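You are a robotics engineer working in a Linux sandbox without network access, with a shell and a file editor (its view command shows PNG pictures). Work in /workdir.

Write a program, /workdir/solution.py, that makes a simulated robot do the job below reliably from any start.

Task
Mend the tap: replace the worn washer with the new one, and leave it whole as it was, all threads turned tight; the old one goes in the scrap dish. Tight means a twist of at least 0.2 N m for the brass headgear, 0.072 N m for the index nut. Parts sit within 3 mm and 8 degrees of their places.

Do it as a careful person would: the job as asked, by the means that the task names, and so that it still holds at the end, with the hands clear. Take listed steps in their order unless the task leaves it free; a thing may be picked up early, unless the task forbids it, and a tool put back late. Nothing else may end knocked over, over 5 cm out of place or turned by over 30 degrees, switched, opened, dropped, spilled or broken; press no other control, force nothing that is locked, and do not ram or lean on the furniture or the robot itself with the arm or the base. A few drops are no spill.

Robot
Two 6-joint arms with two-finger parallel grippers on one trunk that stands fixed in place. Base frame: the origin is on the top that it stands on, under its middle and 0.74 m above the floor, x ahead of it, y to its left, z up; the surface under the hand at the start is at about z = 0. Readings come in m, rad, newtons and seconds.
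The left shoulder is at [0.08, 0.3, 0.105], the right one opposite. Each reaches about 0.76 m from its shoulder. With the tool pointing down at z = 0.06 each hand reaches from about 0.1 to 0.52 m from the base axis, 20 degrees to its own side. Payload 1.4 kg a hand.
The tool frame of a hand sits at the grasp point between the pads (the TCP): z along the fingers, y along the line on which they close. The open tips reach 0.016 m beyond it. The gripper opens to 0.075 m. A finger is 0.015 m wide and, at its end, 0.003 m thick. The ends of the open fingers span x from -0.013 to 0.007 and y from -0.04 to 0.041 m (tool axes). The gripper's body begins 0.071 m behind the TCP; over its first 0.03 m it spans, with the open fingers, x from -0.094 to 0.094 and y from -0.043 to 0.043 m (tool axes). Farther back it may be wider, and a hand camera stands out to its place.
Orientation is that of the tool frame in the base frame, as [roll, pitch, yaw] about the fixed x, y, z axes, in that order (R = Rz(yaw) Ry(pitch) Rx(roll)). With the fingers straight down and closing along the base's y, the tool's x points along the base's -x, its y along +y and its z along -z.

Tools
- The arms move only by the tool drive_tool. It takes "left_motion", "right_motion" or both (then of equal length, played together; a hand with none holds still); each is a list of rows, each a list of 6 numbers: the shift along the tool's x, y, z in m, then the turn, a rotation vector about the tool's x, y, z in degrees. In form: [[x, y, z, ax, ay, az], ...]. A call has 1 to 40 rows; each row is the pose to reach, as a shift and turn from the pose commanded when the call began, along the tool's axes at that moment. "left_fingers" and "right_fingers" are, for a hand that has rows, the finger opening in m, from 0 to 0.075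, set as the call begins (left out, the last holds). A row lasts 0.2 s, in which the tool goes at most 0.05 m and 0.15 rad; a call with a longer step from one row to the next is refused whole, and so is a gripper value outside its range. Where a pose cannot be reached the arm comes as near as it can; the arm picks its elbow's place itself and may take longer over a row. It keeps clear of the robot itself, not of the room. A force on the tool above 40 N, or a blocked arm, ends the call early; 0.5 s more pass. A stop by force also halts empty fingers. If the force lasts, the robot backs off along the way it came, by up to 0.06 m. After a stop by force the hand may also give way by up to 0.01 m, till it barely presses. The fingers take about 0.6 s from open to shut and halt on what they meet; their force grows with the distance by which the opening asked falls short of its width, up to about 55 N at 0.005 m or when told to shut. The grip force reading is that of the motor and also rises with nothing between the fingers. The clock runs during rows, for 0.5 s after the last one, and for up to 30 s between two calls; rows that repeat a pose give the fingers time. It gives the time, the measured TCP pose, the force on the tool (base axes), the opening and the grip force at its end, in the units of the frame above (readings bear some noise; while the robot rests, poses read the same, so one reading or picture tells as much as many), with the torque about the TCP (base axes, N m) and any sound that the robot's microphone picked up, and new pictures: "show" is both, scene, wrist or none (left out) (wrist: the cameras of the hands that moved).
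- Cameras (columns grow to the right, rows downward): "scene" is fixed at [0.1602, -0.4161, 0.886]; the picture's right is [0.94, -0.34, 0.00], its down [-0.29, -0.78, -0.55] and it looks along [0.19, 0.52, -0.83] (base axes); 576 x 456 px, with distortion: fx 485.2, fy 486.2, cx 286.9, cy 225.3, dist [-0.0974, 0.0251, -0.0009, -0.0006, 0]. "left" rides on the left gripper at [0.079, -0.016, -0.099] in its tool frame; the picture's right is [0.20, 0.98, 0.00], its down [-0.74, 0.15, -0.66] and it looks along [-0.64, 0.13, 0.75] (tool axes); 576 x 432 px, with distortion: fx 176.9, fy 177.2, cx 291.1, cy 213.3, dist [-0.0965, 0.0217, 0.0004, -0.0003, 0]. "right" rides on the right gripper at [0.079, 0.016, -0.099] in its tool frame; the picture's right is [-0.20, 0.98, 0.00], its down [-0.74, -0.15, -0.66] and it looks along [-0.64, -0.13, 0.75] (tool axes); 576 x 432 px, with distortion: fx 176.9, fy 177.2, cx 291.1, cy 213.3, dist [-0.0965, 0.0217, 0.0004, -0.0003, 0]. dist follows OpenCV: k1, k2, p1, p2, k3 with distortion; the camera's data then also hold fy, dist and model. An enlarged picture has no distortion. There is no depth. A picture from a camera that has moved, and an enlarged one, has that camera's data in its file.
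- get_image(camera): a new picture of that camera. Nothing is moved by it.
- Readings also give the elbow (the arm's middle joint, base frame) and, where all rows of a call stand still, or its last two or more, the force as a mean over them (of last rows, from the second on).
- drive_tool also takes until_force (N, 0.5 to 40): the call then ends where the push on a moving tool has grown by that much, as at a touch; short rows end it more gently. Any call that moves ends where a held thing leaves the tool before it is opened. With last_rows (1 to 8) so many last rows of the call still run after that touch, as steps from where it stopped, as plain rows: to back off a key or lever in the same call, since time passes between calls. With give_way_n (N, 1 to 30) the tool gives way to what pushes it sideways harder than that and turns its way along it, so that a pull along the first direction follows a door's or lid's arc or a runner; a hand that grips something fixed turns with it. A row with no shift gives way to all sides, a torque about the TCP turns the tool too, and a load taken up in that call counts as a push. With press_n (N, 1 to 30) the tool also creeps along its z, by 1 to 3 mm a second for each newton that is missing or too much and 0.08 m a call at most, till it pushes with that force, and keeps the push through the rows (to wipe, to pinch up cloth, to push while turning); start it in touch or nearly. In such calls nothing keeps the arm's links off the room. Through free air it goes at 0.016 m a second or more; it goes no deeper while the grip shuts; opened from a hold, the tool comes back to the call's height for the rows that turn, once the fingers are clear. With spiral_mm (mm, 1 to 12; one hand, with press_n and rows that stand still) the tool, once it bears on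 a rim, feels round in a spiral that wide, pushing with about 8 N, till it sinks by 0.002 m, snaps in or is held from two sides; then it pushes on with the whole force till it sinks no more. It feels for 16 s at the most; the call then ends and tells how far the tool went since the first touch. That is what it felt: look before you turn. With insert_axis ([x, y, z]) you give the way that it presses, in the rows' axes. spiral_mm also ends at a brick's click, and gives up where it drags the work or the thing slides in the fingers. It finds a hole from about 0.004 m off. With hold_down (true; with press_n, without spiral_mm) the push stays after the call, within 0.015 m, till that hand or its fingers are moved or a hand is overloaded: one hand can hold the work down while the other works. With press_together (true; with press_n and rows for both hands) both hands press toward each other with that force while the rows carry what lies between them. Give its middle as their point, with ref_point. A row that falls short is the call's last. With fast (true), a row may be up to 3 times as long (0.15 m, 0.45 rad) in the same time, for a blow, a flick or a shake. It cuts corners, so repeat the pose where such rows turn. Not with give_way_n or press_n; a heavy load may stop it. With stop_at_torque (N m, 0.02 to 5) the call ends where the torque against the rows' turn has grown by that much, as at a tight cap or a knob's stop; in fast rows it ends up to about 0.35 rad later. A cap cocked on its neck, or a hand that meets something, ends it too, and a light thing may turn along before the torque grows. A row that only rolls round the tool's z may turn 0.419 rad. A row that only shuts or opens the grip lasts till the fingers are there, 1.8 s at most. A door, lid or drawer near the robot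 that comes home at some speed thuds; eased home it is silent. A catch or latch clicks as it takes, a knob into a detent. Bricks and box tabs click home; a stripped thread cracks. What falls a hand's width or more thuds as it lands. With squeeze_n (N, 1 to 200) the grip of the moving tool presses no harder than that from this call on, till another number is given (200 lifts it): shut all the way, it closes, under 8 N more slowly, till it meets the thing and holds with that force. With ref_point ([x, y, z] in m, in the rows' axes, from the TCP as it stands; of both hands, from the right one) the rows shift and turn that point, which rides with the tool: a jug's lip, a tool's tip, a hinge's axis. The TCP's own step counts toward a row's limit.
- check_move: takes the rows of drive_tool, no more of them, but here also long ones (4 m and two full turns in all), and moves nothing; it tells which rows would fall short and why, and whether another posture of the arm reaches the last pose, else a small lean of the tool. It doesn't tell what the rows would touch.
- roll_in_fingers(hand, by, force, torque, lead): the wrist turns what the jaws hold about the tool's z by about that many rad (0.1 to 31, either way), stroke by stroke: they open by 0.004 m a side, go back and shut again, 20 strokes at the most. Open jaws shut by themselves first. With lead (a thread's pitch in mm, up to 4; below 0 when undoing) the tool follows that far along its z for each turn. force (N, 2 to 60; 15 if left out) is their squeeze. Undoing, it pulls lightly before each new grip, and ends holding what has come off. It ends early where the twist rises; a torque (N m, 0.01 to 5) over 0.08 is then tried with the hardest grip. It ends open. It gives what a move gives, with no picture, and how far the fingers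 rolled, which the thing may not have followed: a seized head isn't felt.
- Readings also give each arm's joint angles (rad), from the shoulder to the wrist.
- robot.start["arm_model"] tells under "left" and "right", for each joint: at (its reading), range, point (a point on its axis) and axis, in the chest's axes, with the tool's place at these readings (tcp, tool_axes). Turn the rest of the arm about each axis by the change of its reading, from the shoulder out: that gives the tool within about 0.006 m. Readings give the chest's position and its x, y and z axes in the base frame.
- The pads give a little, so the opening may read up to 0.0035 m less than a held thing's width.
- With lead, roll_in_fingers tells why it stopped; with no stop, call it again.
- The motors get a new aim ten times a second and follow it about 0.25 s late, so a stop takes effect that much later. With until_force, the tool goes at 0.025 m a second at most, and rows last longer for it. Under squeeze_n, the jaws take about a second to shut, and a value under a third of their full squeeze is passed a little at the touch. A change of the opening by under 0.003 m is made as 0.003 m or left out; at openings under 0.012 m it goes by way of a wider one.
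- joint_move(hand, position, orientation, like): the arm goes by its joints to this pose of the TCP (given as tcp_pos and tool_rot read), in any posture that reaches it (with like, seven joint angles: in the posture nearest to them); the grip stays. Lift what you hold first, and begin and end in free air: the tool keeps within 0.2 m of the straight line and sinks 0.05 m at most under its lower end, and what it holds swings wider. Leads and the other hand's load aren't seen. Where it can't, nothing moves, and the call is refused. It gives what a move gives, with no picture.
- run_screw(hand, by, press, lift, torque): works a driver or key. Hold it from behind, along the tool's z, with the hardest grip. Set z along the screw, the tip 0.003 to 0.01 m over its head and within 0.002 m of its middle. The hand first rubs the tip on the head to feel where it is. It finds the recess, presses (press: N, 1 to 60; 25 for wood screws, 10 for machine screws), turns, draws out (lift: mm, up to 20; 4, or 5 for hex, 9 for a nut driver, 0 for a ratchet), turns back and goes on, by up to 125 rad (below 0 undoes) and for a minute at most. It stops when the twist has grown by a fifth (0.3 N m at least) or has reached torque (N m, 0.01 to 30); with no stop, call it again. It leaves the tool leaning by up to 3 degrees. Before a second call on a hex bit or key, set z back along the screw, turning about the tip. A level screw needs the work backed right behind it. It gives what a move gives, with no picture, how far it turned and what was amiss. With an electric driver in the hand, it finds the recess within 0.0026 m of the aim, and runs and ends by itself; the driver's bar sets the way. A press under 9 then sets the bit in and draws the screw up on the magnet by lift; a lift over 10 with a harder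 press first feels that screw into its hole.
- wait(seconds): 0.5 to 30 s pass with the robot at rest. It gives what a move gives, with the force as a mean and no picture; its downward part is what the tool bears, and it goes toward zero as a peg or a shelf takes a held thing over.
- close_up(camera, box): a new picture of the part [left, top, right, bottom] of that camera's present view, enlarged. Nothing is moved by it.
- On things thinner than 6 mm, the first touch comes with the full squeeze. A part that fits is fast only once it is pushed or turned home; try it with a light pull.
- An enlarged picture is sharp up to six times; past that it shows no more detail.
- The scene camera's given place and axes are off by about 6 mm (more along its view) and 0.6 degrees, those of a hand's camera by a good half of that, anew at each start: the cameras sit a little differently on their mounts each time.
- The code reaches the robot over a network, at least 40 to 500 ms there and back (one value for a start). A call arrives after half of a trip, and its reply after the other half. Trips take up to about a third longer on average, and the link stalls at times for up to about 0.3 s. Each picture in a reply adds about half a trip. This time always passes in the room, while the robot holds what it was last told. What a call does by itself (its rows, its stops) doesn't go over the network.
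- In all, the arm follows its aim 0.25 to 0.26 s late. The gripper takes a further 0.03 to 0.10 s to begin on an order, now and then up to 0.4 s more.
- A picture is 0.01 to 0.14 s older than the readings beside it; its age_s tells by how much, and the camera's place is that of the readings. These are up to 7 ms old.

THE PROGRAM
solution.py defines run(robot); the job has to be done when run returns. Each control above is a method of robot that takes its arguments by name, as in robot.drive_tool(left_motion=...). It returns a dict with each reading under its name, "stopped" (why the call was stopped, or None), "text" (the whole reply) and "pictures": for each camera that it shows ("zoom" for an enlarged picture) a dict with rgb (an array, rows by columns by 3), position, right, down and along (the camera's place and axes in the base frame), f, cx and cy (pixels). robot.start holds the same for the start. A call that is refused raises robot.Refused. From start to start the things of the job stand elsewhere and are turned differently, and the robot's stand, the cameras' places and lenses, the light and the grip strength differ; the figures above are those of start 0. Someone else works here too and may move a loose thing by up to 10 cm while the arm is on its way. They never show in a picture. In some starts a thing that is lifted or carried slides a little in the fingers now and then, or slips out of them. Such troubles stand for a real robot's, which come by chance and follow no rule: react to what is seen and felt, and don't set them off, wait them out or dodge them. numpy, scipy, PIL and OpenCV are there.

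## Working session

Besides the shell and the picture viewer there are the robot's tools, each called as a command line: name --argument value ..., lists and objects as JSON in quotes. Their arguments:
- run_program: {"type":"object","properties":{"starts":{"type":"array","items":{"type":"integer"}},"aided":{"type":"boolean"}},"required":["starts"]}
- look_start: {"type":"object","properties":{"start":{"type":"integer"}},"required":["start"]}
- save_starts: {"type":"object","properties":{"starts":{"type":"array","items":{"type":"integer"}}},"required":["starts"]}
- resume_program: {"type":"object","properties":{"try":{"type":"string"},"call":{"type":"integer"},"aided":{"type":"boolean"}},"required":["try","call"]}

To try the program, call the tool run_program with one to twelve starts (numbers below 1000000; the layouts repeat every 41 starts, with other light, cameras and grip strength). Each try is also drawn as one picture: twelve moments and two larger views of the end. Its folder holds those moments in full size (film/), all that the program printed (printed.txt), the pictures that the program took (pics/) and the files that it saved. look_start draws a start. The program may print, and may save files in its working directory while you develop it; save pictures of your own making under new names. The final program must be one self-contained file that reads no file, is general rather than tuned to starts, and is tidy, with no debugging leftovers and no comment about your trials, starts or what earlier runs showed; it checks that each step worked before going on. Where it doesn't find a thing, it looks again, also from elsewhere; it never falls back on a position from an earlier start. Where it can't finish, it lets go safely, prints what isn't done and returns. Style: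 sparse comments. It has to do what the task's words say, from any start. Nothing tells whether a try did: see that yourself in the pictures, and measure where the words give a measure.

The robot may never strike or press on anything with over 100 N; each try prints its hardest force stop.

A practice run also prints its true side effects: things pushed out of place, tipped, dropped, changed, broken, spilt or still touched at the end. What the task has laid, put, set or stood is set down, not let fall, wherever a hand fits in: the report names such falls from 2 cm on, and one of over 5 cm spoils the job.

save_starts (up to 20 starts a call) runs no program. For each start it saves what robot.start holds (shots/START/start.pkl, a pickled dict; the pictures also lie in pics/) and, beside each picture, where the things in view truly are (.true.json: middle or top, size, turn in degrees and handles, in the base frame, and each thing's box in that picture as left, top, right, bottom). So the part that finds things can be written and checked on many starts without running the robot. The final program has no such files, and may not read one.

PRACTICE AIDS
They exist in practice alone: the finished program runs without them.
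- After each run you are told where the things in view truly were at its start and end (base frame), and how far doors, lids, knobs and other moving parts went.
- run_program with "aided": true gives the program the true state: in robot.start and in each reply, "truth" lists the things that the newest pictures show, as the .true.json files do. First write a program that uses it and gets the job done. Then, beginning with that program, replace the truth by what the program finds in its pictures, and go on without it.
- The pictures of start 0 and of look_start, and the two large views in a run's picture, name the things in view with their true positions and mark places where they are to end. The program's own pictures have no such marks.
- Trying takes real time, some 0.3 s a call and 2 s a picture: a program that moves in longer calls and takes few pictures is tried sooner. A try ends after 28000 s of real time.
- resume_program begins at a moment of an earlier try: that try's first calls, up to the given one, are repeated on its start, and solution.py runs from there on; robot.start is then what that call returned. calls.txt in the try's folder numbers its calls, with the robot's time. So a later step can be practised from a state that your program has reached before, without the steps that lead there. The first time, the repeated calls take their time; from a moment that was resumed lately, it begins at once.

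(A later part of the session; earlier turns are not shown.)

```bash
cd /workdir && sed -n 1,480p tap.py
```

```text
from base import *

SEAL = dict(z=0.069, top=0.071, width=0.0365)
RING = dict(z=0.1295, width=0.0215, height=0.005)
FOOT = dict(z=0.059, free=0.0645, width=0.02, height=0.009)
DISH = dict(floor=0.013, half=0.042, rim=0.031)
NUT_GRIP, NUT_FREE = 0.1358, 0.1413
HANDLE_GRIP = 0.121
WASHER_SEAT, WASHER_LENGTH = 0.045, 0.04
PITCH = 0.002
QUARTER = np.pi / 2
SWING = np.radians(50)
SIDE = np.radians(72)
MOST_LEAN = 0.85
ENTRY_YAW = np.radians(39)
STAND = np.array([0.042, 0.055, PLATE['top']])
CLEARING = np.array([-0.02, -0.15, BOARD['top']])
LEVELS = [0, BOARD['top'], PLATE['top']]
OVER_ALL = 0.165
LOOKOUTS = [(0, -0.1), (0, 0.1), (-0.08, -0.17), (-0.06, 0.19), (0.04, -0.2), (-0.1, 0.02), (0.07, 0)]
SWINGS = np.radians(np.arange(-135, 136, 15))
CANTS = np.radians([0, 10, -10, 20, -20, 30, -30])
SCORES = [0]
NUDGES = [0, 0, 0.0015, -0.0015, 0.003, -0.003]

def heading(a):
    return np.array([np.cos(a), np.sin(a), 0.0])

def off_axis(P):
    return np.hypot(P[0], P[1])

def level(P, z):
    return np.array([P[0], P[1], z], float)

def ground(P):
    on_plate = (np.abs(P[..., :2]) < PLATE['half']).all(-1)
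    on_board = (np.abs(P[..., :2] - [BOARD['x'], 0]) < BOARD['half']).all(-1)
    return np.where(on_plate, PLATE['top'], on_board * BOARD['top'])

def over_board(P):
    return np.clip(P[:2], [-0.1, -0.2], [0.05, 0.2])

def cylinder(c, P, up, radius, low, high, arcs=()):
    """Points and tangents of a cylinder's two sides and of the named halves of its rims, as seen from c."""
    s = unit(np.cross(up, c - P))
    f = np.cross(s, up) * np.sign((c - P) @ up)
    h = np.linspace(low, high, int((high - low) / 0.0015) + 2)[:, None]
    points, tangents = [P + h * up + s * radius, P + h * up - s * radius], [h * 0 + up] * 2
    a = np.linspace(0.1, np.pi - 0.1, int(radius / 0.0005))[:, None]
    for height, half in arcs:
        points.append(P + height * up + radius * (np.cos(a) * s + half * np.sin(a) * f))
        tangents.append(half * np.cos(a) * f - np.sin(a) * s)
    return np.concatenate(points), np.concatenate(tangents)

def washer_shape(c, P, up, length=0.039):
    disc = cylinder(c, P, up, 0.0094, 0.0005, 0.0065, [(0.0003, 1), (0.0065, -1)])
    stem = cylinder(c, P, up, 0.0038, 0.009, length, [(length, -1)] * (length > 0.038))
    return np.concatenate([disc, stem], 1)

def crown_shape(c, P, up):
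    ring = cylinder(c, P, up, 0.0107, 0.068, 0.073, [(0.068, 1)])
    nut = cylinder(c, P, up, 0.0096, 0.073, 0.086, [(0.073, 1), (0.0863, -1)])
    return np.concatenate([ring, nut], 1)

def top_shape(c, P, up):
    if up[2] > 0.9:
        return np.concatenate([crown_shape(c, P, up), cylinder(c, P, up, 0.0222, 0.009, 0.026, [(0.009, 1)])], 1)
    loose = cylinder(c, P, up, 0.0222, 0.017, 0.028)
    return np.concatenate([crown_shape(c, P, up), loose, cylinder(c, P, up, 0.01, 0, 0.006, [(0, 1)])], 1)

def mark_points(c, P, up, low, high, radius):
    """Points on the near side of a stretch of a cylinder."""
    s = unit(np.cross(up, c - P))
    a, h = np.tile([-0.6, 0, 0.6], 7)[:, None], np.linspace(low, high, 21)[:, None]
    return P + h * up + radius * (np.cos(a) * np.cross(s, up) + np.sin(a) * s)

def handle_shape(c, P, yaw):
    a, points, tangents = np.linspace(0, 2 * np.pi, 20, endpoint=False)[:, None], [], []
    for k in range(4):
        arm = heading(yaw + k * QUARTER)
        ball = P + Z * 0.062 + arm * 0.0235
        s = unit(np.cross(arm, c - ball))
        t = unit(np.cross(s, c - ball))
        shaft = cylinder(c, P + Z * 0.062, arm, 0.003, 0.011, 0.017)
        points += [ball + 0.0051 * (np.cos(a) * s + np.sin(a) * t), shaft[0]]
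        tangents += [np.cos(a) * t - np.sin(a) * s, shaft[1]]
    points, front = np.concatenate(points), unit(level(c - P, 0))
    shown = ((points - P) @ front > 0) | (np.abs((points - P) @ np.cross(front, Z)) > 0.012)
    return points[shown], np.concatenate(tangents)[shown]

# Lengths run along a part's axis from its foot. mark: the stretch and radius that have its colour;
# rests: where it touches the ground when it lies, and how high its axis is there;
# leeway: how far it may lean as it is stood on its foot.
Part = namedtuple('Part', 'name colour mark shape least rests grip gap widths squeeze weight carry leeway')
TOP = Part('top of the tap', is_blue, (0.069, 0.072, 0.0107), top_shape, 0.1, [(0.012, 0.0185), (0.062, 0.022)],
           NUT_GRIP - FOOT['z'], 0.034, (0.017, 0.0202), 200, 2.5, 0.098, 0.05)
NEW = Part('new washer', is_brass, (0.01, 0.036, 0.0038), washer_shape, 0.18, [(0.003, 0.0098), (0.039, 0.0038)],
           0.0305, 0.026, (0.004, 0.009), 25, 0, 0.12, 0.3)
WORN = NEW._replace(name='worn washer', colour=is_dull, least=0.16)

class Edges:
    def __init__(self, view, colour=None, blur=1.2):
        self.view, I = view, balanced(view, blur)
        self.slope = [np.gradient(np.log(I + 0.25), axis=k) * blur for k in (1, 0)]
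        self.mask = colour and np.float32(colour(I))

    def fit(self, shape, P, reach, step=1.0, mark=None):
        """Slides an outline, and points that should have the colour, over the picture.

        Gives the ray on which P then lies, and how well it fits."""
        v, (points, tangents) = self.view, shape
        uv = v.px(points)
        t = unit(v.px(points + tangents * 1e-4) - uv + 1e-9).astype(np.float32)
        grid = np.arange(-reach, reach + step / 2, step)
        shifts = np.stack(np.meshgrid(grid, grid), -1).reshape(-1, 1, 2)
        gx, gy = (sample(g, shifts + uv) for g in self.slope)
        across = np.linalg.norm(gx * t[:, 1:] - gy * t[:, :1], axis=2)
        along = np.linalg.norm(gx * t[:, :1] + gy * t[:, 1:], axis=2)
        score = (np.sqrt(across) - np.sqrt(along)).mean(1)
        if mark is not None:
            score *= np.minimum(sample(self.mask, shifts + v.px(mark)).mean(1) / 0.5, 1)
        return v.ray(v.px(P) + shifts[score.argmax(), 0]), score.max()

    def place(self, shape, P, up, reach, normal=Z, mark=None):
        """Finds where on the plane through P an outline fits best, within about `reach` metres."""
        v = self.view
        reach *= v.f[0] / np.linalg.norm(P - v.c)
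        for reach, step in [(reach, max(1.5, reach / 20)), (4, 1.0), (1.5, 0.3)]:
            ray, score = self.fit(shape(v.c, P, up), P, reach, step, mark and mark_points(v.c, P, up, *mark))
            P = v.c + ray * ((P - v.c) @ normal) / (ray @ normal)
        return P, score

def standing_poses(part, view, uv):
    """The ways in which a part may stand so that its mark shows at uv."""
    mark = np.mean(part.mark[:2])
    for z in LEVELS + [SEAL['top']]:
        P = view.on_level(uv, z + mark) - Z * mark
        if z == (SEAL['top'] if off_axis(P) < 0.02 else ground(P)):
            yield P, Z

def lying_poses(part, view, uv):
    mark, ((s0, h0), (s1, h1)) = np.mean(part.mark[:2]), part.rests
    for a, z0, z1 in product(np.radians(np.arange(0, 360, 10)), LEVELS, LEVELS):
        slope = np.clip((z1 + h1 - z0 - h0) / (s1 - s0), -0.7, 0.7)
        up = heading(a) * np.sqrt(1 - slope ** 2) + Z * slope
        P = view.on_level(uv, z0 + h0 + slope * (mark - s0)) - up * mark
        if ground(P + up * s0) == z0 and ground(P + up * s1) == z1:
            yield P, up

def poses_about(part, P, up):
    if up[2] > 0.9:
        return [(P, up)]
    turned = (rot(Z * a) @ unit(up + Z * rise) for a, rise in product(np.radians(np.arange(-8, 8.1, 2)), (-0.08, 0, 0.08)))
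    return [(P + (up - axis) * np.mean(part.mark[:2]), axis) for axis in turned]

def recognise(part, view, poses, reach):
    """Of the given poses (foot, axis), the one in which the part shows best, moved to where it shows."""
    edges = Edges(view, part.colour)

    def best(poses, reach):
        fits = [(*edges.place(part.shape, P, up, reach, mark=part.mark), up) for P, up in poses]
        return max(fits, key=lambda fit: fit[1], default=(Z, 0, Z))
    P, score, up = best(poses, reach)
    if score > part.least / 3:
        P, score, up = best(poses_about(part, P, up), 0.003)
    SCORES[0] = score
    return (P, up) if score > part.least else None

def spots(view, colour, near, posts):
    """Patches of a colour on or by the board: the nearest to a place first, fringes and those on posts last."""
    mask, found = np.uint8(colour(balanced(view, 0.6))), []
    thick = cv2.morphologyEx(mask, cv2.MORPH_OPEN, np.ones((3, 3)))
    fringes = [blob for blob in blobs(mask, 5)[:60] if not thick[blob].any()]
    for blob in blobs(thick, 9)[:60] + fringes:
        uv = np.argwhere(blob).mean(0)[::-1]
        P = view.on_level(uv, 0.03)
        if view.ray(uv)[2] < 0 and (np.abs(P[:2] - [BOARD['x'], 0]) < np.add(BOARD['half'], 0.07)).all():
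            covered = any(off_axis(view.on_level(uv, z)[:2] - [x, y]) < radius + 0.005
                          for x, y, radius, top in posts for z in np.linspace(0.025, top, 8))
            thin = not thick[blob].any()
            found.append((covered + thin / 2, off_axis(P[:2] - near[:2]) - 0.004 * np.sqrt(min(blob.sum(), 60)), *uv))
    return [np.array(spot[2:]) for spot in sorted(found)]

def locate_dish(view):
    step = 0.003
    x, y = np.arange(-0.22, 0.2, step), np.arange(-0.3, 0.36, step)
    uv = view.px(x[:, None, None] * X + y[None, :, None] * Y + Z * 0.027)
    red = np.float32(is_red(sample(balanced(view), uv)) & view.inside(uv))
    radius = np.hypot(*np.mgrid[-28:29, -28:29]) * step
    pattern = np.where(radius < 0.048, 1, -1.0 * (radius > 0.06) * (radius < 0.084))
    score = cv2.filter2D(red, -1, np.float32(pattern), borderType=cv2.BORDER_CONSTANT) / (pattern > 0).sum()
    i, j = np.nonzero(blobs(score > score.max() - 0.05, 1)[0])
    return np.array([x[i].mean(), y[j].mean(), DISH['floor']]) if score.max() > 0.6 else None

def hand_points(gap):
    """Points on the fingers, and on housing, camera and wrist, in the tool's axes from the fingertips."""
    finger = [[sx * (0.0055 + 0.42 * d), sy * (gap / 2 + 0.003 + 0.33 * d), -d]
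              for d, sx, sy in product(np.arange(0, 0.088, 0.011), (-1, 0, 1), (-1, -0.5, 0, 0.5, 1))]
    housing = product(np.linspace(-0.04, 0.04, 5), np.linspace(-0.043, 0.043, 5), np.arange(-0.22, -0.08, 0.022))
    camera = [(x, y, z) for x, z in [(0.063, -0.129), (0.095, -0.101), (0.109, -0.118)] for y in (-0.04, -0.016, 0.008)]
    return np.array(finger), np.array([*housing, *camera])

class Profile:
    """An upright, metric picture of the plane through the tap's axis."""
    step = 2e-4

    def __init__(self, view):
        self.view = view
        self.towards = unit(level(-view.c, 0))
        self.across = np.cross(self.towards, Z)
        self.u, self.z = np.arange(-0.05, 0.05, self.step), np.arange(0.04, 0.185, self.step)
        uv = view.px(self.point(self.u[None, :, None], self.z[:, None, None]))
        self.I = np.where(view.inside(uv, 0)[..., None], sample(balanced(view), uv), np.float32(1))

    def point(self, u, z):
        return u * self.across + z * Z

    def match(self, mask, width, height):
        w, h = (int(a / self.step / 2) * 2 + 1 for a in (width, height))
        pattern = np.pad(np.ones((h, w), np.float32), 8, constant_values=-1)
        score = cv2.filter2D(np.float32(mask), -1, pattern / (w * h), borderType=cv2.BORDER_CONSTANT)
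        i, j = np.nonzero(blobs(score > score.max() - 0.01, 1)[0])
        return self.point(self.u[j].mean(), self.z[i].mean()), score.max()

    def ring(self):
        P, score = self.match(is_blue(self.I), RING['width'], RING['height'])
        return P + (self.view.c - P) * 0.0085 / off_axis(self.view.c) * Z if score > 0.35 else None

    def foot(self):
        P, score = self.match(is_brass(self.I), FOOT['width'], FOOT['height'])
        return P if score > 0.2 else None

    def stem(self, part, top):
        """Whether the last stretch of a washer's stem shows over the mouth, up to this height."""
        def end(c, P, up):
            return cylinder(c, P, up, 0.0038, -0.011, 0, [(0, -1)])
        P, score = Edges(self.view, part.colour).place(end, Z * top, Z, 0.002, self.towards, (-0.011, -0.001, 0.0038))
        self.scores = (score, 0, *(P - Z * top))
        return score > 0.15

    def seal(self):
        for blob in blobs(is_red(self.I), 1000):
            i, j = np.nonzero(blob)
            if 0.031 < np.ptp(j) * self.step < 0.042 and np.ptp(i) * self.step < 0.013:
                ends = np.array([[e, i[np.abs(j - e) < 12].mean()] for e in (j.min(), j.max())])
                ends[:, 0] += scan(self.I, ends, np.array([[1.0, 0]] * 2), 5)[0]
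                return [self.point(self.u[0] + u * self.step, self.z[0] + z * self.step) for u, z in ends]
        return None

    def true_view(self):
        """The camera's pose, corrected by the known size and place of the red seal."""
        ends = self.seal()
        if ends is None:
            return self.view
        span = ends[1] - ends[0]
        Q = rot(np.cross(unit(span), self.across))
        scale = SEAL['width'] / np.linalg.norm(span)
        return self.view.at(Z * SEAL['z'] + Q @ (self.view.c - np.mean(ends, 0)) * scale, Q @ self.view.R)

class Job:
    """The left hand works; the right one lends its camera. Places count from the foot of the tap's axis."""

    def __init__(self, robot):
        self.robot = robot
        self.hand, self.eye = Arm(robot, 'left'), Arm(robot, 'right')
        self.lean, self.cant = TILT, 0.0
        self.sight = self.stand = self.dish = self.missed = None
        self.last_seen, self.failed_leans = {}, []

    # Moving

    def upright(self, p, swing=0.0):
        return attitude(self.hand.bearing(p) + swing, self.lean, self.cant)

    def route(self, p, R):
        """The way to a pose in free air, with the hand tilted outwards only as far as its reach asks."""
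        outwards = heading(self.hand.bearing(p) - QUARTER)
        for tilt in np.arange(0, 0.7, 0.04):
            try:
                return self.hand.line(p, rot(outwards * tilt) @ R)
            except Trouble:
                pass
        return self.hand.line(p)

    def go(self, p, swing=0.0, **options):
        for _ in range(3):
            if self.hand.follow(self.route(p, self.upright(p, swing)), **options):
                return
        raise Trouble('the way is blocked')

    def rise(self, z):
        p, R = self.hand.pose()
        if p[2] < z - 0.01:
            self.hand.follow(self.route(level(p, z), R))

    def travel(self, P, swing=0.0):
        z = self.hand.held.carry if self.hand.held else OVER_ALL
        self.rise(z)
        if P[0] < -0.06 or P[1] < -0.03:
            self.stand_back()
        self.go(level(P, z), swing)

    def posts(self):
        """The tap's body and spout and the parked top, as upright cylinders (x, y, radius, top)."""
        posts = [(0, 0, 0.026, 0.086)] + [(x, 0, 0.014, 0.062) for x in (-0.035, -0.06, -0.085)]
        if self.stand is not None:
            x, y, z = self.stand
            posts += [(x, y, 0.029, z + 0.068), (x, y, 0.011, z + 0.088)]
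        return posts

    def clearance(self, P, R, gap):
        tips = P + R @ (TIP - self.hand.point)
        fingers, body = (tips + points @ R.T for points in hand_points(gap))
        points = np.vstack([fingers, body])
        gaps = [np.maximum(np.hypot(*(points[:, :2] - [x, y]).T) - radius, points[:, 2] - top).min()
                for x, y, radius, top in self.posts()]
        if self.dish is not None:
            to_rim = np.abs(np.abs(points - self.dish)[:, :2].max(1) - DISH['half'] - 0.004) - 0.005
            gaps.append(np.maximum(to_rim, points[:, 2] - DISH['rim']).min())
        low = np.vstack([body, fingers[ground(fingers) > ground(tips)]])
        return min(*gaps, (low[:, 2] - ground(low)).min())

    def stance(self, P, gap, ways):
        """Of the ways (cost, swing, lean, cant) to hold the hand at P, takes the best that it can reach."""
        bearing = self.hand.bearing(P)

        def loss(way):
            return way[0] - min(self.clearance(P, attitude(bearing + way[1], *way[2:]), gap), 0.012)
        for _, swing, self.lean, self.cant in sorted(ways, key=loss):
            try:
                for offset in (0, heading(bearing) * 0.012 + Z * 0.035, -(heading(bearing) + Z) * 0.008):
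                    self.hand.joints(P + offset, self.upright(P, swing))
                return swing
            except Trouble:
                pass
        self.lean, self.cant = TILT, 0.0
        raise Trouble('a place is out of reach')

    def come_to(self, P, gap, swings=SWINGS, cants=(0.0,), leeway=0.55):
        """Brings the hand 4 cm over P, as near to its present lean as reach and room allow; gives its swing."""
        swing = self.stance(P, gap, [(0.002 * abs(swing) + 0.01 * more + 0.005 * abs(cant), swing, self.lean + more, cant)
                                     for swing, more, cant in product(swings, np.arange(0, leeway, 0.04), cants)])
        self.travel(P, swing)
        self.go(P + Z * 0.04, swing)
        return swing

    def turn(self, z0, z1, a0, a1, **options):
        n, q, path = int(abs(a1 - a0) / 0.12) + 1, self.hand.q, []
        for k in np.arange(1, n + 1) / n:
            q = self.hand.joints(Z * (z0 + (z1 - z0) * k), self.upright(Z, a0 + (a1 - a0) * k), q)
            path.append(q)
        return self.hand.follow(path, **options)

    # Seeing

    def look(self):
        """Corrects the hand's reading of its pose from the edges of the plate and the board."""
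        seen = self.hand.picture()
        v = fit_bench(seen)
        v = v if v.support.sum() >= 100 else seek_bench(seen)
        if v:
            self.hand.correct(v)
        self.hand.board = seen.board
        return self.hand.camera(seen)

    def find_tap(self):
        hand, eye = self.hand, self.eye
        for arm in (eye, hand):
            arm.sync()
            arm.move(level(arm.pose()[0], 0.22), attitude(0, 0.5))
        found = [find_bench(View(self.robot.start['pictures']['scene']))]
        for yaw in (0.45, -0.3, -0.8):
            if max(score for _, score in found) > 0.45:
                break
            for arm, a in [(eye, -yaw), (hand, yaw)]:
                arm.move(level(arm.points[0], 0.25) + heading(a) * 0.21, attitude(a, 0.55))
            scene = View(self.robot.get_image(camera='scene')['pictures']['scene'])
            found += map(find_bench, [scene, hand.picture(), eye.picture()])
        origin, score = max(found, key=lambda place: place[1])
        if score < 0.25:
            raise Trouble('the tap was not found')
        hand.origin = origin
        for P in np.array([[-0.05, 0, 0.2], [-0.08, 0.05, 0.22], [-0.08, -0.06, 0.2], [-0.11, 0, 0.18], [0, 0, 0.22]]):
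            hand.move(P, attitude(hand.bearing(P), 0.45))
            seen = hand.picture()
            v = seek_bench(seen)
            if v:
                hand.origin = eye.origin = origin + 0.6 * level(seen.c - v.c, 0)
                hand.correct(v)
                return
        raise Trouble('the tap was not found from close by')

    def find_fingertips(self):
        for spot in [(-0.12, -0.1), (-0.14, -0.17), (-0.03, -0.17), (-0.13, -0.13)]:
            self.go(level(spot, 0.19))
            self.go(level(spot, 0.085))
            done = self.hand.calibrate()
            self.rise(0.19)
            if done:
                return self.go(Z * 0.18)
        raise Trouble('the fingertips were not found')

    def watch(self):
        """Brings the other hand's camera beside the tap, level with its mouth."""
        eye, d = self.eye, heading(SIDE)
        eye.move(-d * 0.17 + Z * 0.2, attitude(SIDE, 0.55))
        seen = eye.picture()
        v, eye.board = seek_bench(seen), seen.board
        if v:
            eye.correct(v)
        eye.move(-d * 0.14 + Z * 0.097, attitude(SIDE + 0.11, 0.97))
        self.sight = eye.camera()

    def stand_back(self):
        eye = self.eye
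        if self.sight is not None:
            self.sight = None
            eye.move(-heading(SIDE) * 0.17 + Z * 0.22, attitude(SIDE, 0.55))
            eye.move(level(eye.points[0] + [0.26, -0.05, 0], 0.26) - eye.origin, attitude(-0.2, 0.6))

    def profile(self, seal_shows=True):
        if self.sight is None:
            self.travel(Z)
            self.watch()
        size = np.array([58, 43.5])
        uv = self.eye.lens.at(self.sight.c, self.sight.R).px(Z * 0.112)
        reply = self.robot.close_up(camera=self.eye.side, box=[int(a) for a in np.r_[uv - size, uv + size]])
        v = View(reply['pictures']['zoom']).at(self.sight.c, self.sight.R)
        v.board = self.eye.board
        for _ in range(2 * seal_shows):
            v = self.sight = Profile(v).true_view()
        return Profile(v)

    def carry_by(self, seen, low, high, beyond):
        """From now on the hand steers the held thing's lower end, and leans so that the thing is upright."""
        hand, c = self.hand, seen.view.c
        p, R = hand.pose()
        low, high = (c + (P - c) * ((p - c) @ R[:, 1]) / ((P - c) @ R[:, 1]) for P in (low, high))
        up = unit(high - low)
        hand.point = hand.point + R.T @ (low - up * beyond - p)
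        self.lean = np.arctan2(-up @ R[:, 0], -up @ R[:, 2])

    def gauge_top(self):
        seen = self.profile()
        ring, foot = seen.ring(), seen.foot()
        if ring is None or foot is None or abs(np.linalg.norm(foot - ring) - 0.066) > 0.008:
            return False
        self.carry_by(seen, ring + unit(foot - ring) * 0.066, ring, 0.0045)
        return True

    def gauge_washer(self):
        seen = self.profile()
        edges, (p, R) = Edges(seen.view), self.hand.pose()
        tip = p + R @ (TIP - self.hand.point)

        def best(angles, start):
            fits = []
            for a in angles:
                up = rot(R[:, 1] * a) @ Z
                fits.append((*edges.place(lambda *pose: washer_shape(*pose, 0.024), start(up), up, 0.008, R[:, 1]), a, up))
            return max(fits, key=lambda fit: fit[1])
        P, _, a, _ = best(np.radians(np.arange(-36, 37, 4)), lambda up: tip - up * NEW.grip)
        P, score, _, up = best(a + np.radians(np.arange(-3, 3.1, 0.75)), lambda up: P)
        self.scores = (score,)
        if score < 0.18:
            return False
        self.carry_by(seen, P, P + up * 0.02, 0)
        return True

    def gauge(self):
        """Measures from the side how the part sits in the fingers, from higher up if it doesn't show."""
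        hand = self.hand
        for _ in range(4):
            if self.gauge_top() if hand.held is TOP else self.gauge_washer():
                return
            hand.lower(min(hand.pose()[0][2] + 0.008, 0.106))
        raise Trouble(f'the {hand.held.name} is not seen under the fingers')

    def find_top(self, P):
        """Where the top stands on its foot near P, and which way its handle points."""
```

```bash
cd /workdir && sed -n 480,940p tap.py
```

```text
        """Where the top stands on its foot near P, and which way its handle points."""
        edges = Edges(self.hand.picture(P + Z * 0.07))
        P, score = edges.place(crown_shape, P, Z, 0.012)
        yaws = np.radians(np.arange(0, 90, 1.5))
        fits = [edges.fit(handle_shape(edges.view.c, P, yaw), P, 2)[1] for yaw in yaws]
        self.scores = (score, max(fits))
        return (P, yaws[np.argmax(fits)]) if score > 0.13 else (None, None)

    def find_dish(self, view):
        dish = locate_dish(view)
        self.dish = self.dish if dish is None else dish
        return dish

    def confirm(self, part, *poses):
        P, up = poses[0]
        view = self.hand.picture(P + up * part.grip * 0.6, 64)
        return recognise(part, view, poses, 0.015)

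    def spot(self, part, view, near):
        """Finds the part in a view. A lying one takes a look from another side, as a standing one can look alike."""
        for uv in spots(view, part.colour, near, self.posts() * (part is not TOP))[:5]:
            close = self.hand.picture(view.on_level(uv, 0.03), 64)
            standing, lying = (recognise(part, close, poses(part, view, uv), 0.01) for poses in (standing_poses, lying_poses))
            if lying:
                P, up = lying
                self.travel(over_board(P), -0.6 * np.sign(np.cross(heading(self.hand.bearing(P)), P - view.c)[2]))
                self.find_dish(self.look())
                return self.confirm(part, *filter(None, [standing, lying]))
            if standing:
                return standing
        return None

    def search(self, name, find, near=None):
        for place in ([] if near is None else [over_board(near)]) + LOOKOUTS:
            self.travel(place)
            found = find(self.look(), np.array(place if near is None else near))
            if found is not None:
                return found
        raise Trouble(f'the {name} was not found')

    def nut_height(self, seal_shows=True):
        """The height at which to grip the nut, if the top sits in the tap's mouth."""
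        ring = self.profile(seal_shows).ring()
        if ring is not None and off_axis(ring) < 0.008 and abs(ring[2] - RING['z']) < 0.018:
            return ring[2] + NUT_GRIP - RING['z']
        return None

    def seated(self, part):
        if part is TOP:
            return (self.nut_height() or 1) < NUT_FREE + 0.0025
        seen = self.profile()
        return seen.stem(part, WASHER_SEAT + WASHER_LENGTH) and not seen.stem(part, WASHER_SEAT + WASHER_LENGTH + 0.016)

    # Taking and leaving

    def let_go(self, gap):
        self.hand.held, self.hand.point, self.lean, self.cant = None, TIP, TILT, 0.0
        self.hand.fingers(gap)

    def grip(self, widths, squeeze=200):
        self.hand.fingers(0, squeeze_n=squeeze)
        return widths[0] < self.hand.gap < widths[1]

    def hold(self, part, foot):
        """Notes that the part is in the fingers; the hand now steers its foot."""
        p, R = self.hand.pose()
        self.hand.held, self.hand.point, self.cant = part, TIP + R.T @ (foot - p) * [1, 0, 1], 0.0
        if part is TOP:
            self.stand = None

    def reach(self, P, gap, swing=0.0, find=lambda P: P):
        """Lowers the open fingers to P, which `find` checks from close by."""
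        hand = self.hand
        for _ in range(3):
            hand.move(*hand.above(P, self.upright(P, swing), 0.018), left_fingers=gap)
            self.look()
            P, aim = find(P), P
            if P is None or np.linalg.norm(P - aim) < 0.005:
                break
        if P is None or not hand.trim(hand.above(P, self.upright(P, swing), 0.018)[0], 0.0015, 0.003):
            return None
        hand.lower(P[2] + 0.002)
        return P if hand.trim(P, 0.0008) else None

    def take(self, part, P, up, tips, swing):
        """Grips the part with the fingertips at `tips`, or where a close look shows that they belong.

        A part that doesn't show from close by has been moved, or is hidden if it is then seen in the same place."""
        def close(aim):
            found = self.confirm(part, (P + aim - tips, up))
            if found:
                return tips + found[0] - P + (found[1] - up) * part.grip
            hidden = self.missed is not None and off_axis(P - self.missed) < 0.008
            self.missed = P
            return aim if hidden else None
        aim = self.reach(tips, part.gap, swing, close)
        if aim is not None and self.grip(part.widths, part.squeeze):
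            self.hold(part, P + aim - tips)
            self.failed_leans = []
            return True
        self.let_go(part.gap)
        return False

    def take_standing(self, part, P):
        tips = P + Z * part.grip
        if part is TOP:
            yaw = self.find_top(P)[1] or 0.0
            swing = self.come_to(tips, part.gap, [wrap(yaw + self.hand.bearing(Z) - self.hand.bearing(P) - ENTRY_YAW, QUARTER)])
        else:
            swing = self.come_to(tips, part.gap)
        if self.take(part, P, Z, tips, swing):
            self.hand.lower(P[2] + 0.012)

    def take_lying(self, part, P, up):
        """Grips a lying part across its axis and, but for the worn washer, stands it up."""
        self.stand_back()
        hand, middle = self.hand, P + up * (part.grip + 0.004 * (part is TOP))
        slant, ways = np.arccos(up[2]), []
        along = np.arctan2(up[1], up[0]) - hand.bearing(middle)
        for side, lean, cant in product((1, -1), np.radians(np.arange(-40, 61, 5)), CANTS):
            if part is not WORN and slant - lean < MOST_LEAN + part.leeway:
                cost = 0.003 * max(lean, slant - lean)
            else:
                cost = 0.01 + 0.004 * abs(lean - 0.3)
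            cost += 0.012 * sum(abs(failed + side * lean) < 0.15 for failed in self.failed_leans)
            ways.append((cost + 0.012 * abs(cant), wrap(along + (side < 0) * np.pi), -side * lean, cant))
        swing = self.stance(middle, part.gap, ways)
        room = middle[2] - ground(middle) - 0.0055 * abs(np.sin(self.lean))
        tips = middle + self.upright(middle, swing)[:, 2] * min(0.006, room / np.cos(self.lean))
        self.travel(tips, swing)
        self.go(tips + Z * 0.04, swing)
        self.failed_leans.append(self.lean)
        if self.take(part, P, up, tips, swing) and part is not WORN:
            self.stand_up(part, up)

    def set_down(self, P, gap, press, swing=0.0):
        hand = self.hand
        p, R = hand.above(P, self.upright(P, swing), 0.008)
        hand.move(p, R, step=0.015)
        hand.trim(p, 0.001, 0.002)
        hand.lower(P[2] - press)
        self.last_seen[hand.held.name] = P
        self.let_go(gap)

    def stand_up(self, part, up):
        """Stands a part that was gripped lying; if the hand can't lean that far, lays it crosswise on the clearing."""
        R = self.hand.pose()[1]
        lean = np.arctan2(-up @ R[:, 0], -up @ R[:, 2])
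        self.rise(0.13)
        if abs(lean) < MOST_LEAN + part.leeway + 0.1:
            spot, self.lean = STAND if part is TOP else CLEARING, np.clip(lean, -MOST_LEAN - 0.1, MOST_LEAN)
            swing = self.come_to(spot, part.gap, leeway=2 * part.leeway)
        else:
            spot = CLEARING + Z * part.rests[0][1]
            swing = self.come_to(spot, part.gap, [-QUARTER if lean > 0 else 1.0], CANTS)
        self.look()
        self.set_down(spot, part.gap, 0.0, swing)

    def fetch(self, part):
        """Finds the part, in the tap or wherever else it stands or lies, and tries to take it up."""
        near = self.last_seen.get(part.name)
        if near is not None and off_axis(near) < 0.04:
            z = self.nut_height() if part is TOP else None
            if z is not None:
                return self.unscrew(z)
            if part is WORN and self.seated(part):
                return self.draw_worn()
        P, up = self.search(part.name, lambda view, near: self.spot(part, view, near), near)
        self.last_seen[part.name] = P
        return self.take_standing(part, P) if up[2] > 0.9 else self.take_lying(part, P, up)

    def carry(self, part, deliver, arrived, first=None):
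        """Fetches and delivers a part, anew if it slips out or is missed, till a look shows it in its place."""
        hand = self.hand
        for attempt in range(10):
            try:
                first() if first and not attempt else self.fetch(part)
                if not hand.held:
                    continue
                deliver()
            except Lost:
                self.last_seen[part.name] = hand.pose()[0]
                self.let_go(part.gap)
            if arrived():
                return
        raise Trouble(f'the {part.name} could not be brought to its place')

    # The steps

    def grip_nut(self, z, swing):
        for _ in range(3):
            self.hand.trim(Z * z, 0.0015, 0.001)
            if self.grip(TOP.widths):
                return
            self.let_go(TOP.gap)
            self.reach(Z * z, TOP.gap, swing)
        raise Trouble('the fingers do not find the index nut')

    def lifts(self):
        """Whether a light pull raises the hand."""
        hand, pull = self.hand, np.eye(6)[1] * 0.06
        before = hand.pose()[0][2]
        hand.send([hand.aim - pull] * 4)
        if hand.pose()[0][2] - before > 0.004:
            return True
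        hand.send([hand.aim + pull] * 2)
        return False

    def unscrew(self, z=NUT_GRIP):
        """Turns the whole top out by its nut, till it lifts."""
        hand, start = self.hand, -SWING * (z < NUT_FREE - 0.002)
        self.travel(Z)
        self.look()
        self.reach(Z * min(z, NUT_FREE + 0.008), 0.032, start)
        for _ in range(24):
            end = SWING if start and z < NUT_FREE + 0.0003 else 0.0
            low, z = min(z, NUT_FREE), z + PITCH * (end - start) / (2 * np.pi)
            high = min(z, NUT_FREE)
            self.grip_nut(low, start)
            self.turn(low, high, start, end, learn=False)
            if not end and self.lifts():
                break
            self.let_go(0.03)
            start = -SWING
            self.turn(high, high, end, start)
        else:
            raise Trouble('the headgear does not come free')
        self.hold(TOP, hand.pose()[0] - Z * TOP.grip)
        hand.lower(FOOT['z'] + 0.018)
        self.gauge()
        hand.trim(Z * hand.pose()[0][2], 0.0015, 0.003)
        hand.move(Z * 0.095, self.upright(Z), step=0.005)

    def park_top(self):
        if off_axis(self.hand.pose()[0]) < 0.02:
            self.gauge()
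        self.travel(STAND)
        self.look()
        self.set_down(STAND, 0.04, 0.003)

    def top_parked(self):
        if off_axis(self.last_seen[TOP.name] - STAND) < 0.015:
            self.rise(0.135)
            found = self.confirm(TOP, (STAND, Z))
            self.stand = found and found[0]
        return self.stand is not None

    def draw_worn(self):
        tips = Z * (WASHER_SEAT + WORN.grip)
        self.go(Z * 0.135)
        self.reach(tips, 0.022)
        if not self.grip(WORN.widths, WORN.squeeze):
            self.last_seen[WORN.name] = tips
            return self.let_go(0.022)
        self.hold(WORN, Z * WASHER_SEAT)
        self.hand.move(Z * 0.085, self.upright(Z), step=0.005)
        self.gauge_washer()

    def scrap_worn(self):
        near = None
        for _ in range(4):
            near = self.search('scrap dish', lambda view, _: self.find_dish(view), np.array([0, 0.1]) if near is None else near)
            swing = self.come_to(near, WORN.gap)
            dish = self.find_dish(self.look())
            if dish is not None and off_axis(dish - near) < 0.015:
                p, R = self.hand.pose()
                lying = (R @ (TIP - self.hand.point))[2] < 0.015
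                return self.set_down(dish + Z * WORN.rests[0][1] * lying, WORN.gap, 0.001, swing)
        raise Trouble('the scrap dish is not where it was seen')

    def worn_scrapped(self):
        near = self.last_seen[WORN.name]
        self.rise(0.13)
        view = self.look()
        dish = self.find_dish(view)
        found = dish is not None and off_axis(dish - near) < 0.1 and self.spot(WORN, view, dish)
        return bool(found) and np.abs(found[0] + found[1] * 0.015 - dish)[:2].max() < DISH['half']

    def centre(self, mouth, z, entry):
        """Holds the part at height z so that the shoulder alone brings it upright over the mouth at `entry`."""
        hand = self.hand
        for _ in range(5):
            self.gauge()
            (p, R), (p0, R0) = hand.above(level(mouth, entry), self.upright(Z), z - entry), hand.pose()
            askew = np.linalg.norm(rotvec(R @ R0.T)[:2]) > 0.025
            if not askew and off_axis(p - p0) < 0.0007 and abs(p[2] - p0[2]) < 0.0015:
                return
            if askew or np.linalg.norm(p - p0) > 0.004:
                hand.move(p + Z * 0.002, R, step=0.005)
                self.look()
            hand.trim(p, 0.0004, 0.001)

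    def sink(self, z):
        if self.hand.pose()[0][2] > z + 0.001:
            self.hand.lower(z)
        return self.hand.pose()[0][2] < z + 0.0025

    def seat_washer(self):
        hand = self.hand
        self.travel(Z)
        if self.sight is None:
            self.watch()
        self.go(Z * 0.088)
        self.look()
        for nudge in NUDGES:
            self.centre(heading(SIDE) * nudge, 0.077, 0.069)
            if self.sink(0.07) and self.sink(0.064):
                break
            hand.lower(0.08)
        else:
            raise Trouble('the new washer does not enter the tap')
        seat = Z * max(WASHER_SEAT, SEAL['top'] + 0.002 - np.linalg.norm(hand.point - TIP))
        p, R = hand.above(seat, self.upright(Z), 0.005)
        hand.move(p, R, step=0.004)
        hand.trim(p, 0.001, 0.0015)
        self.sink(seat[2] - 0.0005)
        self.last_seen[NEW.name] = seat
        self.let_go(0.02)

    def washer_seated(self):
        self.rise(0.135)
        return off_axis(self.last_seen[NEW.name]) < 0.04 and self.seated(NEW)

    def seat_top(self):
        hand = self.hand
        self.travel(Z)
        self.look()
        for nudge in NUDGES:
            mouth = heading(SIDE) * nudge
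            self.centre(mouth, 0.089, 0.078)
            if self.sink(0.081) and self.sink(0.076):
                self.gauge_top()
                hand.trim(hand.above(level(mouth / 2, 0.07), self.upright(Z), 0.005)[0], 0.0006, 0.002)
                if self.sink(0.067):
                    self.sink(0.063)
                    self.last_seen[TOP.name] = hand.pose()[0]
                    return self.let_go(0.032)
            hand.lower(0.092)
        raise Trouble('the headgear does not enter the tap')

    def top_seated(self):
        return off_axis(self.last_seen[TOP.name]) < 0.04 and self.seated(TOP)

    def handle_yaw(self, z=NUT_GRIP):
        for _ in range(3):
            yaw = self.find_top(Z * (z - TOP.grip))[1]
            if yaw is not None:
                return yaw
            self.look()
        raise Trouble('the handle is not seen')

    def stroke(self, z, half):
        self.grip_nut(z, half)
        self.turn(z, z - 0.001, half, -half, learn=False, relax=False)
        self.let_go(0.03)

    def screw_in(self):
        """Runs the top most of the way down its thread; tells whether it has sunk as it should."""
        z = first = self.nut_height(False) or NUT_FREE
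        self.reach(Z * z, 0.032, SWING)
        for k in range(9):
            self.stroke(z, SWING)
            z = max(z - PITCH * SWING / np.pi, NUT_GRIP)
            self.turn(z, z, -SWING, SWING if k < 8 else 0.6)
        return (self.nut_height(False) or 1) < max(first - 0.003, NUT_GRIP + 0.002)

    def run_home(self):
        """Short strokes, till the fingers slip round the nut and the handle stands still; gives the handle's yaw."""
        yaw = self.handle_yaw()
        for _ in range(12):
            self.stroke(NUT_GRIP + 0.0003, 0.6)
            self.turn(NUT_GRIP, NUT_GRIP, -0.6, 0.6)
            yaw, before = self.handle_yaw(), yaw
            if (before - yaw + 0.1) % QUARTER < 0.3:
                return yaw
        raise Trouble('the headgear does not screw home')

    def pull(self, yaw, angle):
        """Turns the handle by two of its balls; gives the twist at the end, or None if the fingers came off."""
        hand, swing = self.hand, wrap(yaw - self.hand.bearing(Z) - 0.28, QUARTER) + 0.28
        hand.fingers(0.072)
        hand.point = TIP * 0.3
        self.reach(Z * HANDLE_GRIP, 0.072, swing)
        held = self.grip((0.05, 0.06)) and self.turn(HANDLE_GRIP, HANDLE_GRIP, swing, swing - angle - 0.05,
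                                                     learn=False, relax=False, hold=0)
        twist = hand.torque[2] if held and hand.gap > 0.05 else None
        hand.send([hand.aim] * 3)
        self.let_go(0.072)
        self.rise(0.15)
        self.go(Z * 0.15)
        self.look()
        return twist

    def tighten(self):
        """The last pull on the handle drags the nut along, tightens both threads and squares the handle."""
        for _ in range(3):
            yaw = self.run_home()
            angle = left = yaw if 0.25 < yaw < 0.7 else 0.45
            goal, twist = yaw - angle, None
            for _ in range(3):
                twist = self.pull(goal + left, left)
                left = wrap(self.handle_yaw() - goal - 0.3, QUARTER) + 0.3
                if twist is not None or left < 0.1:
                    break
            if twist > 0.4 if twist is not None else left < angle - 0.15:
                return
            self.reach(Z * NUT_GRIP, 0.032, 0.6)
        raise Trouble('the threads do not come tight')

    def open_tap(self):
        self.find_tap()
        self.find_fingertips()
        self.watch()
        self.carry(TOP, self.park_top, self.top_parked, self.unscrew)

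    def remove_washer(self):
        self.carry(WORN, self.scrap_worn, self.worn_scrapped, self.draw_worn)

    def fit_washer(self):
        self.carry(NEW, self.seat_washer, self.washer_seated)

    def close_tap(self):
        for _ in range(3):
            self.carry(TOP, self.seat_top, self.top_seated)
            if self.screw_in():
                return
        raise Trouble('the headgear does not catch its thread')

    def withdraw(self):
        """Sets down what is still held, and takes both hands clear."""
        part = self.hand.held
        try:
            if part is TOP:
                self.travel(STAND)
                self.set_down(STAND, 0.04, 0.003)
            elif part:
                self.stand_back()
                self.set_down(CLEARING, part.gap, 0.001, self.come_to(CLEARING, part.gap))
        except Trouble:
            pass
        self.let_go(max(self.hand.gap, TOP.gap))
        self.rise(0.2)
        self.stand_back()

def run(robot):
    job = Job(robot)
    steps = [('take the top off the tap', job.open_tap), ('put the worn washer in the scrap dish', job.remove_washer),
             ('fit the new washer', job.fit_washer), ('screw the top back in', job.close_tap), ('tighten both threads', job.tighten)]
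    try:
        while steps:
            steps[0][1]()
            steps.pop(0)
    except (Trouble, robot.Refused) as trouble:
        print(f'Stopped, as {trouble}. Not done:', '; '.join(name for name, _ in steps))
    try:
        job.withdraw()
    except (Trouble, robot.Refused) as trouble:
        print(f'The hands are not clear, as {trouble}.')
```

```bash
cd /workdir && cat solution.py | head -60; cut -c1-200 runs/049_start0/printed.txt | head -20; cat dev.py; cat mk.sh
```

```text
import sys; sys.path.insert(0,'/workdir')
from tap import *
def run(robot):
    J=Job(robot); hand=J.hand; hand.sync()
    hand.move(level(hand.pose()[0],0.2),attitude(0,0.26))
    def ask(p,R):
        try: q=hand.joints(np.array(p),R)
        except Trouble: return print(p,'no ik')
        (p0,R0,_),(p1,R1,_)=hand.fk(hand.aim),hand.fk(q)
        r=robot.check_move(left_motion=[np.r_[R0.T@(p1-p0),np.degrees(rotvec(R0.T@R1))].tolist()])
        print(p,np.round(q,2),{k:v for k,v in r.items() if k!='pictures'})
    ask([0.255,0.3,0.033],attitude(0,0.75))
    ask([0.255,0.3,0.033],attitude(0,0.5))
    ask([0.255,0.3,0.033],attitude(0,0.26))
    ask([0.355,-0.05,0.04],attitude(-2.7,-0.8))
    ask([0.355,-0.15,0.04],attitude(-0.9,0.26))
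    ask([0.324,-0.024,0.033],attitude(-2.75,-1.04))
    ask([0.255,0.075,0.033],attitude(-0.9,0.8))
[0.255, 0.3, 0.033] [ 0.   -0.98  2.8   0.58  1.57  0.  ] {'stopped': None, 'text': "left hand would fall short: row 1 (row 1: the arm would meet the robot's body; short by 0.051 m and 0.105 rad; no c
[0.255, 0.3, 0.033] [ 0.   -0.64  2.6   0.68  1.57  0.  ] {'stopped': None, 'text': "left hand would fall short: row 1 (row 1: the arm would meet the robot's body; short by 0.031 m and 0.035 rad; no c
[0.255, 0.3, 0.033] [ 0.   -0.36  2.41  0.83  1.57  0.  ] {'stopped': None, 'text': 'every row is in reach', 'every row is in reach': '', 'truth': [{'name': 'new washer', 'centre': [0.433, -0.032, 0.0
[0.355, -0.05, 0.04] [ 1.23  0.82  1.3   1.12  2.37 -1.43] {'stopped': None, 'text': 'every row is in reach', 'every row is in reach': '', 'truth': [{'name': 'new washer', 'centre': [0.433, -0.032, 0.
[0.355, -0.15, 0.04] no ik
[0.324, -0.024, 0.033] [ 1.33  0.79  1.57  1.03  2.59 -1.29] {'stopped': None, 'text': 'every row is in reach', 'every row is in reach': '', 'truth': [{'name': 'new washer', 'centre': [0.433, -0.032, 
[0.255, 0.075, 0.033] [ 0.84 -0.41  2.64  0.11  1.52 -0.04] {'stopped': None, 'text': 'every row is in reach', 'every row is in reach': '', 'truth': [{'name': 'new washer', 'centre': [0.433, -0.032, 0
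from devkit import *
from tap import *
import tap
S=lambda J,*a: say(J.robot,*a)
KEY={'top of the tap':'headgear','new washer':'new','worn washer':'worn'}
def sc(o): return np.round(np.array(getattr(o,'scores',[]),float)*100)
def pose(r): return r if not r else f'{r[0]*1000} up {np.round(r[1]*100)}'
trace(Job,'look',lambda J,v,*a: S(J,'look',state(J.hand)))
trace(Job,'gauge_top',lambda J,r: S(J,'gauge',r,state(J.hand),'point',J.hand.point*1000,f'lean {np.degrees(J.lean):.1f}',true(J.robot,'headgear')))
trace(Job,'gauge_washer',lambda J,r: S(J,'gauge',r,sc(J),state(J.hand),'point',J.hand.point*1000,f'lean {np.degrees(J.lean):.1f}',true(J.robot,KEY[J.hand.held.name])))
trace(Job,'reach',lambda J,r,P,*a,**k: S(J,'reach',None if r is None else r*1000,state(J.hand)))
trace(Job,'grip',lambda J,r,*a,**k: S(J,'grip',r,state(J.hand),J.hand.reply['left_grasp_force']))
trace(Job,'sink',lambda J,r,z: S(J,'sink',round(z,4),r,state(J.hand)))
trace(Job,'stance',lambda J,r,P,*a: S(J,'stance',P*1000,np.degrees(r)))
trace(Job,'find_top',lambda J,r,P: S(J,'top',r[0] is not None and (r[0]*1000,round(np.degrees(r[1]))),sc(J),true(J.robot,'headgear','handle','nut')))
trace(Job,'confirm',lambda J,r,part,*a: S(J,'confirm',part.name,pose(r),round(float(SCORES[0]),3),true(J.robot,KEY[part.name])))
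trace(Job,'spot',lambda J,r,part,*a: S(J,'spot',part.name,pose(r),round(float(SCORES[0]),3),true(J.robot,KEY[part.name])))
trace(Job,'turn',lambda J,r,*a,**k: k and S(J,'turn',state(J.hand)))
trace(Job,'nut_height',lambda J,r,*a: S(J,'nut',r and round(r*1000,1),true(J.robot,'headgear','handle','nut')))
trace(Job,'seated',lambda J,r,part: S(J,'seated',part.name,r,true(J.robot,KEY[part.name])))
trace(Job,'pull',lambda J,r,y,a: S(J,'pull',round(np.degrees(y)),round(np.degrees(a)),r,true(J.robot,'headgear','handle','nut')))
trace(Job,'set_down',lambda J,r,P,*a: S(J,'set down',P*1000,state(J.hand)))
trace(Job,'take_lying',lambda J,r,*a: S(J,'take_lying',state(J.hand)))
JOB=[]
trace(Profile,'stem',lambda p,r,part,top: JOB and S(JOB[-1],'stem',part.name,top,r,np.round(np.array(p.scores)*[100,100,1000,1000,1000],1)))
trace(Job,'__init__',lambda J,r,rob: JOB.append(J))
_let_go=Job.let_go
def let_go(J,gap):
    if J.hand.held and J.hand.gap<0.003:
        S(J,'!! LOST',J.hand.held.name,state(J.hand)); print('LOST',J.hand.held.name,'at call',J.robot.n)
    _let_go(J,gap)
Job.let_go=let_go
for n in ['find_tap','find_fingertips','watch','stand_back','unscrew','park_top','top_parked','draw_worn','scrap_worn','worn_scrapped','fetch','seat_washer','washer_seated','seat_top','top_seated','screw_in','run_home','tighten','stand_up']:
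    trace(Job,n,lambda J,r,*a,n=n: S(J,'==',n,r,f"t {J.robot.last.get('t',0):.0f}"))
def main(rob):
    tap_of(rob)
    tap.run(rob)
    S(JOB[-1],'END',true(rob,'headgear','handle','nut','new','worn','seal','dish'))
#!/bin/bash
# mk.sh module [run call]
if [ -z "$2" ]; then a=""; else a=",'/workdir/runs/$2/log.pkl',$3"; fi
cat > /workdir/solution.py <<EOF
import sys; sys.path.insert(0,'/workdir')
from $1 import *
def run(robot):
    main(Rec(robot$a))
EOF
```

```bash
cd /workdir && grep -o "'text': \"[^\"]*\"" runs/049_start0/printed.txt | cut -c1-700; grep -n "would meet\|would fall\|blocked" runs/048_start132/*.txt runs/048_start135/*.txt | cut -c1-420 | head -20
```

```text
'text': "left hand would fall short: row 1 (row 1: the arm would meet the robot's body; short by 0.051 m and 0.105 rad; no clear posture reaches the last pose from here; it does with the tool turned by [0.0, 0.524, 0.0] rad about the base axes)"
'text': "left hand would fall short: row 1 (row 1: the arm would meet the robot's body; short by 0.031 m and 0.035 rad; no clear posture reaches the last pose from here; it does with the tool turned by [0.0, 0.262, 0.0] rad about the base axes)"
runs/048_start132/dev.txt:49:101   ## left hand out of reach, approached as far as the arm can: row 3 (row 3: the arm would meet the robot's body; short by 0.019 m and 0.0 rad)
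runs/048_start132/dev.txt:50:103   ## left hand out of reach, approached as far as the arm can: row 1 (row 1: the arm would meet the robot's body; short by 0.022 m and 0.035 rad)
runs/048_start132/dev.txt:51:105   ## left hand out of reach, approached as far as the arm can: row 1 (row 1: the arm would meet the robot's body; short by 0.022 m and 0.035 rad)
runs/048_start132/printed.txt:2:Stopped, as the way is blocked. Not done: take the top off the tap; put the worn washer in the scrap dish; fit the new washer; screw the top back in; tighten both threads
runs/048_start135/dev.txt:112:151   ## left hand out of reach, approached as far as the arm can: row 10 (row 10: the arm would meet the other arm; short by 0.005 m and 0.105 rad)
runs/048_start135/dev.txt:115:153   ## left hand out of reach, approached as far as the arm can: row 1 (row 1: the arm would meet the other arm; short by 0.005 m and 0.087 rad)
runs/048_start135/dev.txt:118:155   ## left hand out of reach, approached as far as the arm can: row 1 (row 1: the arm would meet the other arm; short by 0.005 m and 0.087 rad)
runs/048_start135/dev.txt:124:157   ## left hand out of reach, approached as far as the arm can: row 2 (row 2: the arm would meet the other arm; short by 0.007 m and 0.105 rad)
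runs/048_start135/dev.txt:127:159   ## left hand out of reach, approached as far as the arm can: row 2 (row 2: the arm would meet the other arm; short by 0.007 m and 0.105 rad)
runs/048_start135/dev.txt:130:161   ## left hand out of reach, approached as far as the arm can: row 2 (row 2: the arm would meet the other arm; short by 0.007 m and 0.105 rad)
runs/048_start135/dev.txt:135:164   ## left hand out of reach, approached as far as the arm can: row 2 (row 2: the arm would meet the other arm; short by 0.01 m and 0.017 rad)
runs/048_start135/printed.txt:2:Stopped, as the way is blocked. Not done: fit the new washer; screw the top back in; tighten both threads
```

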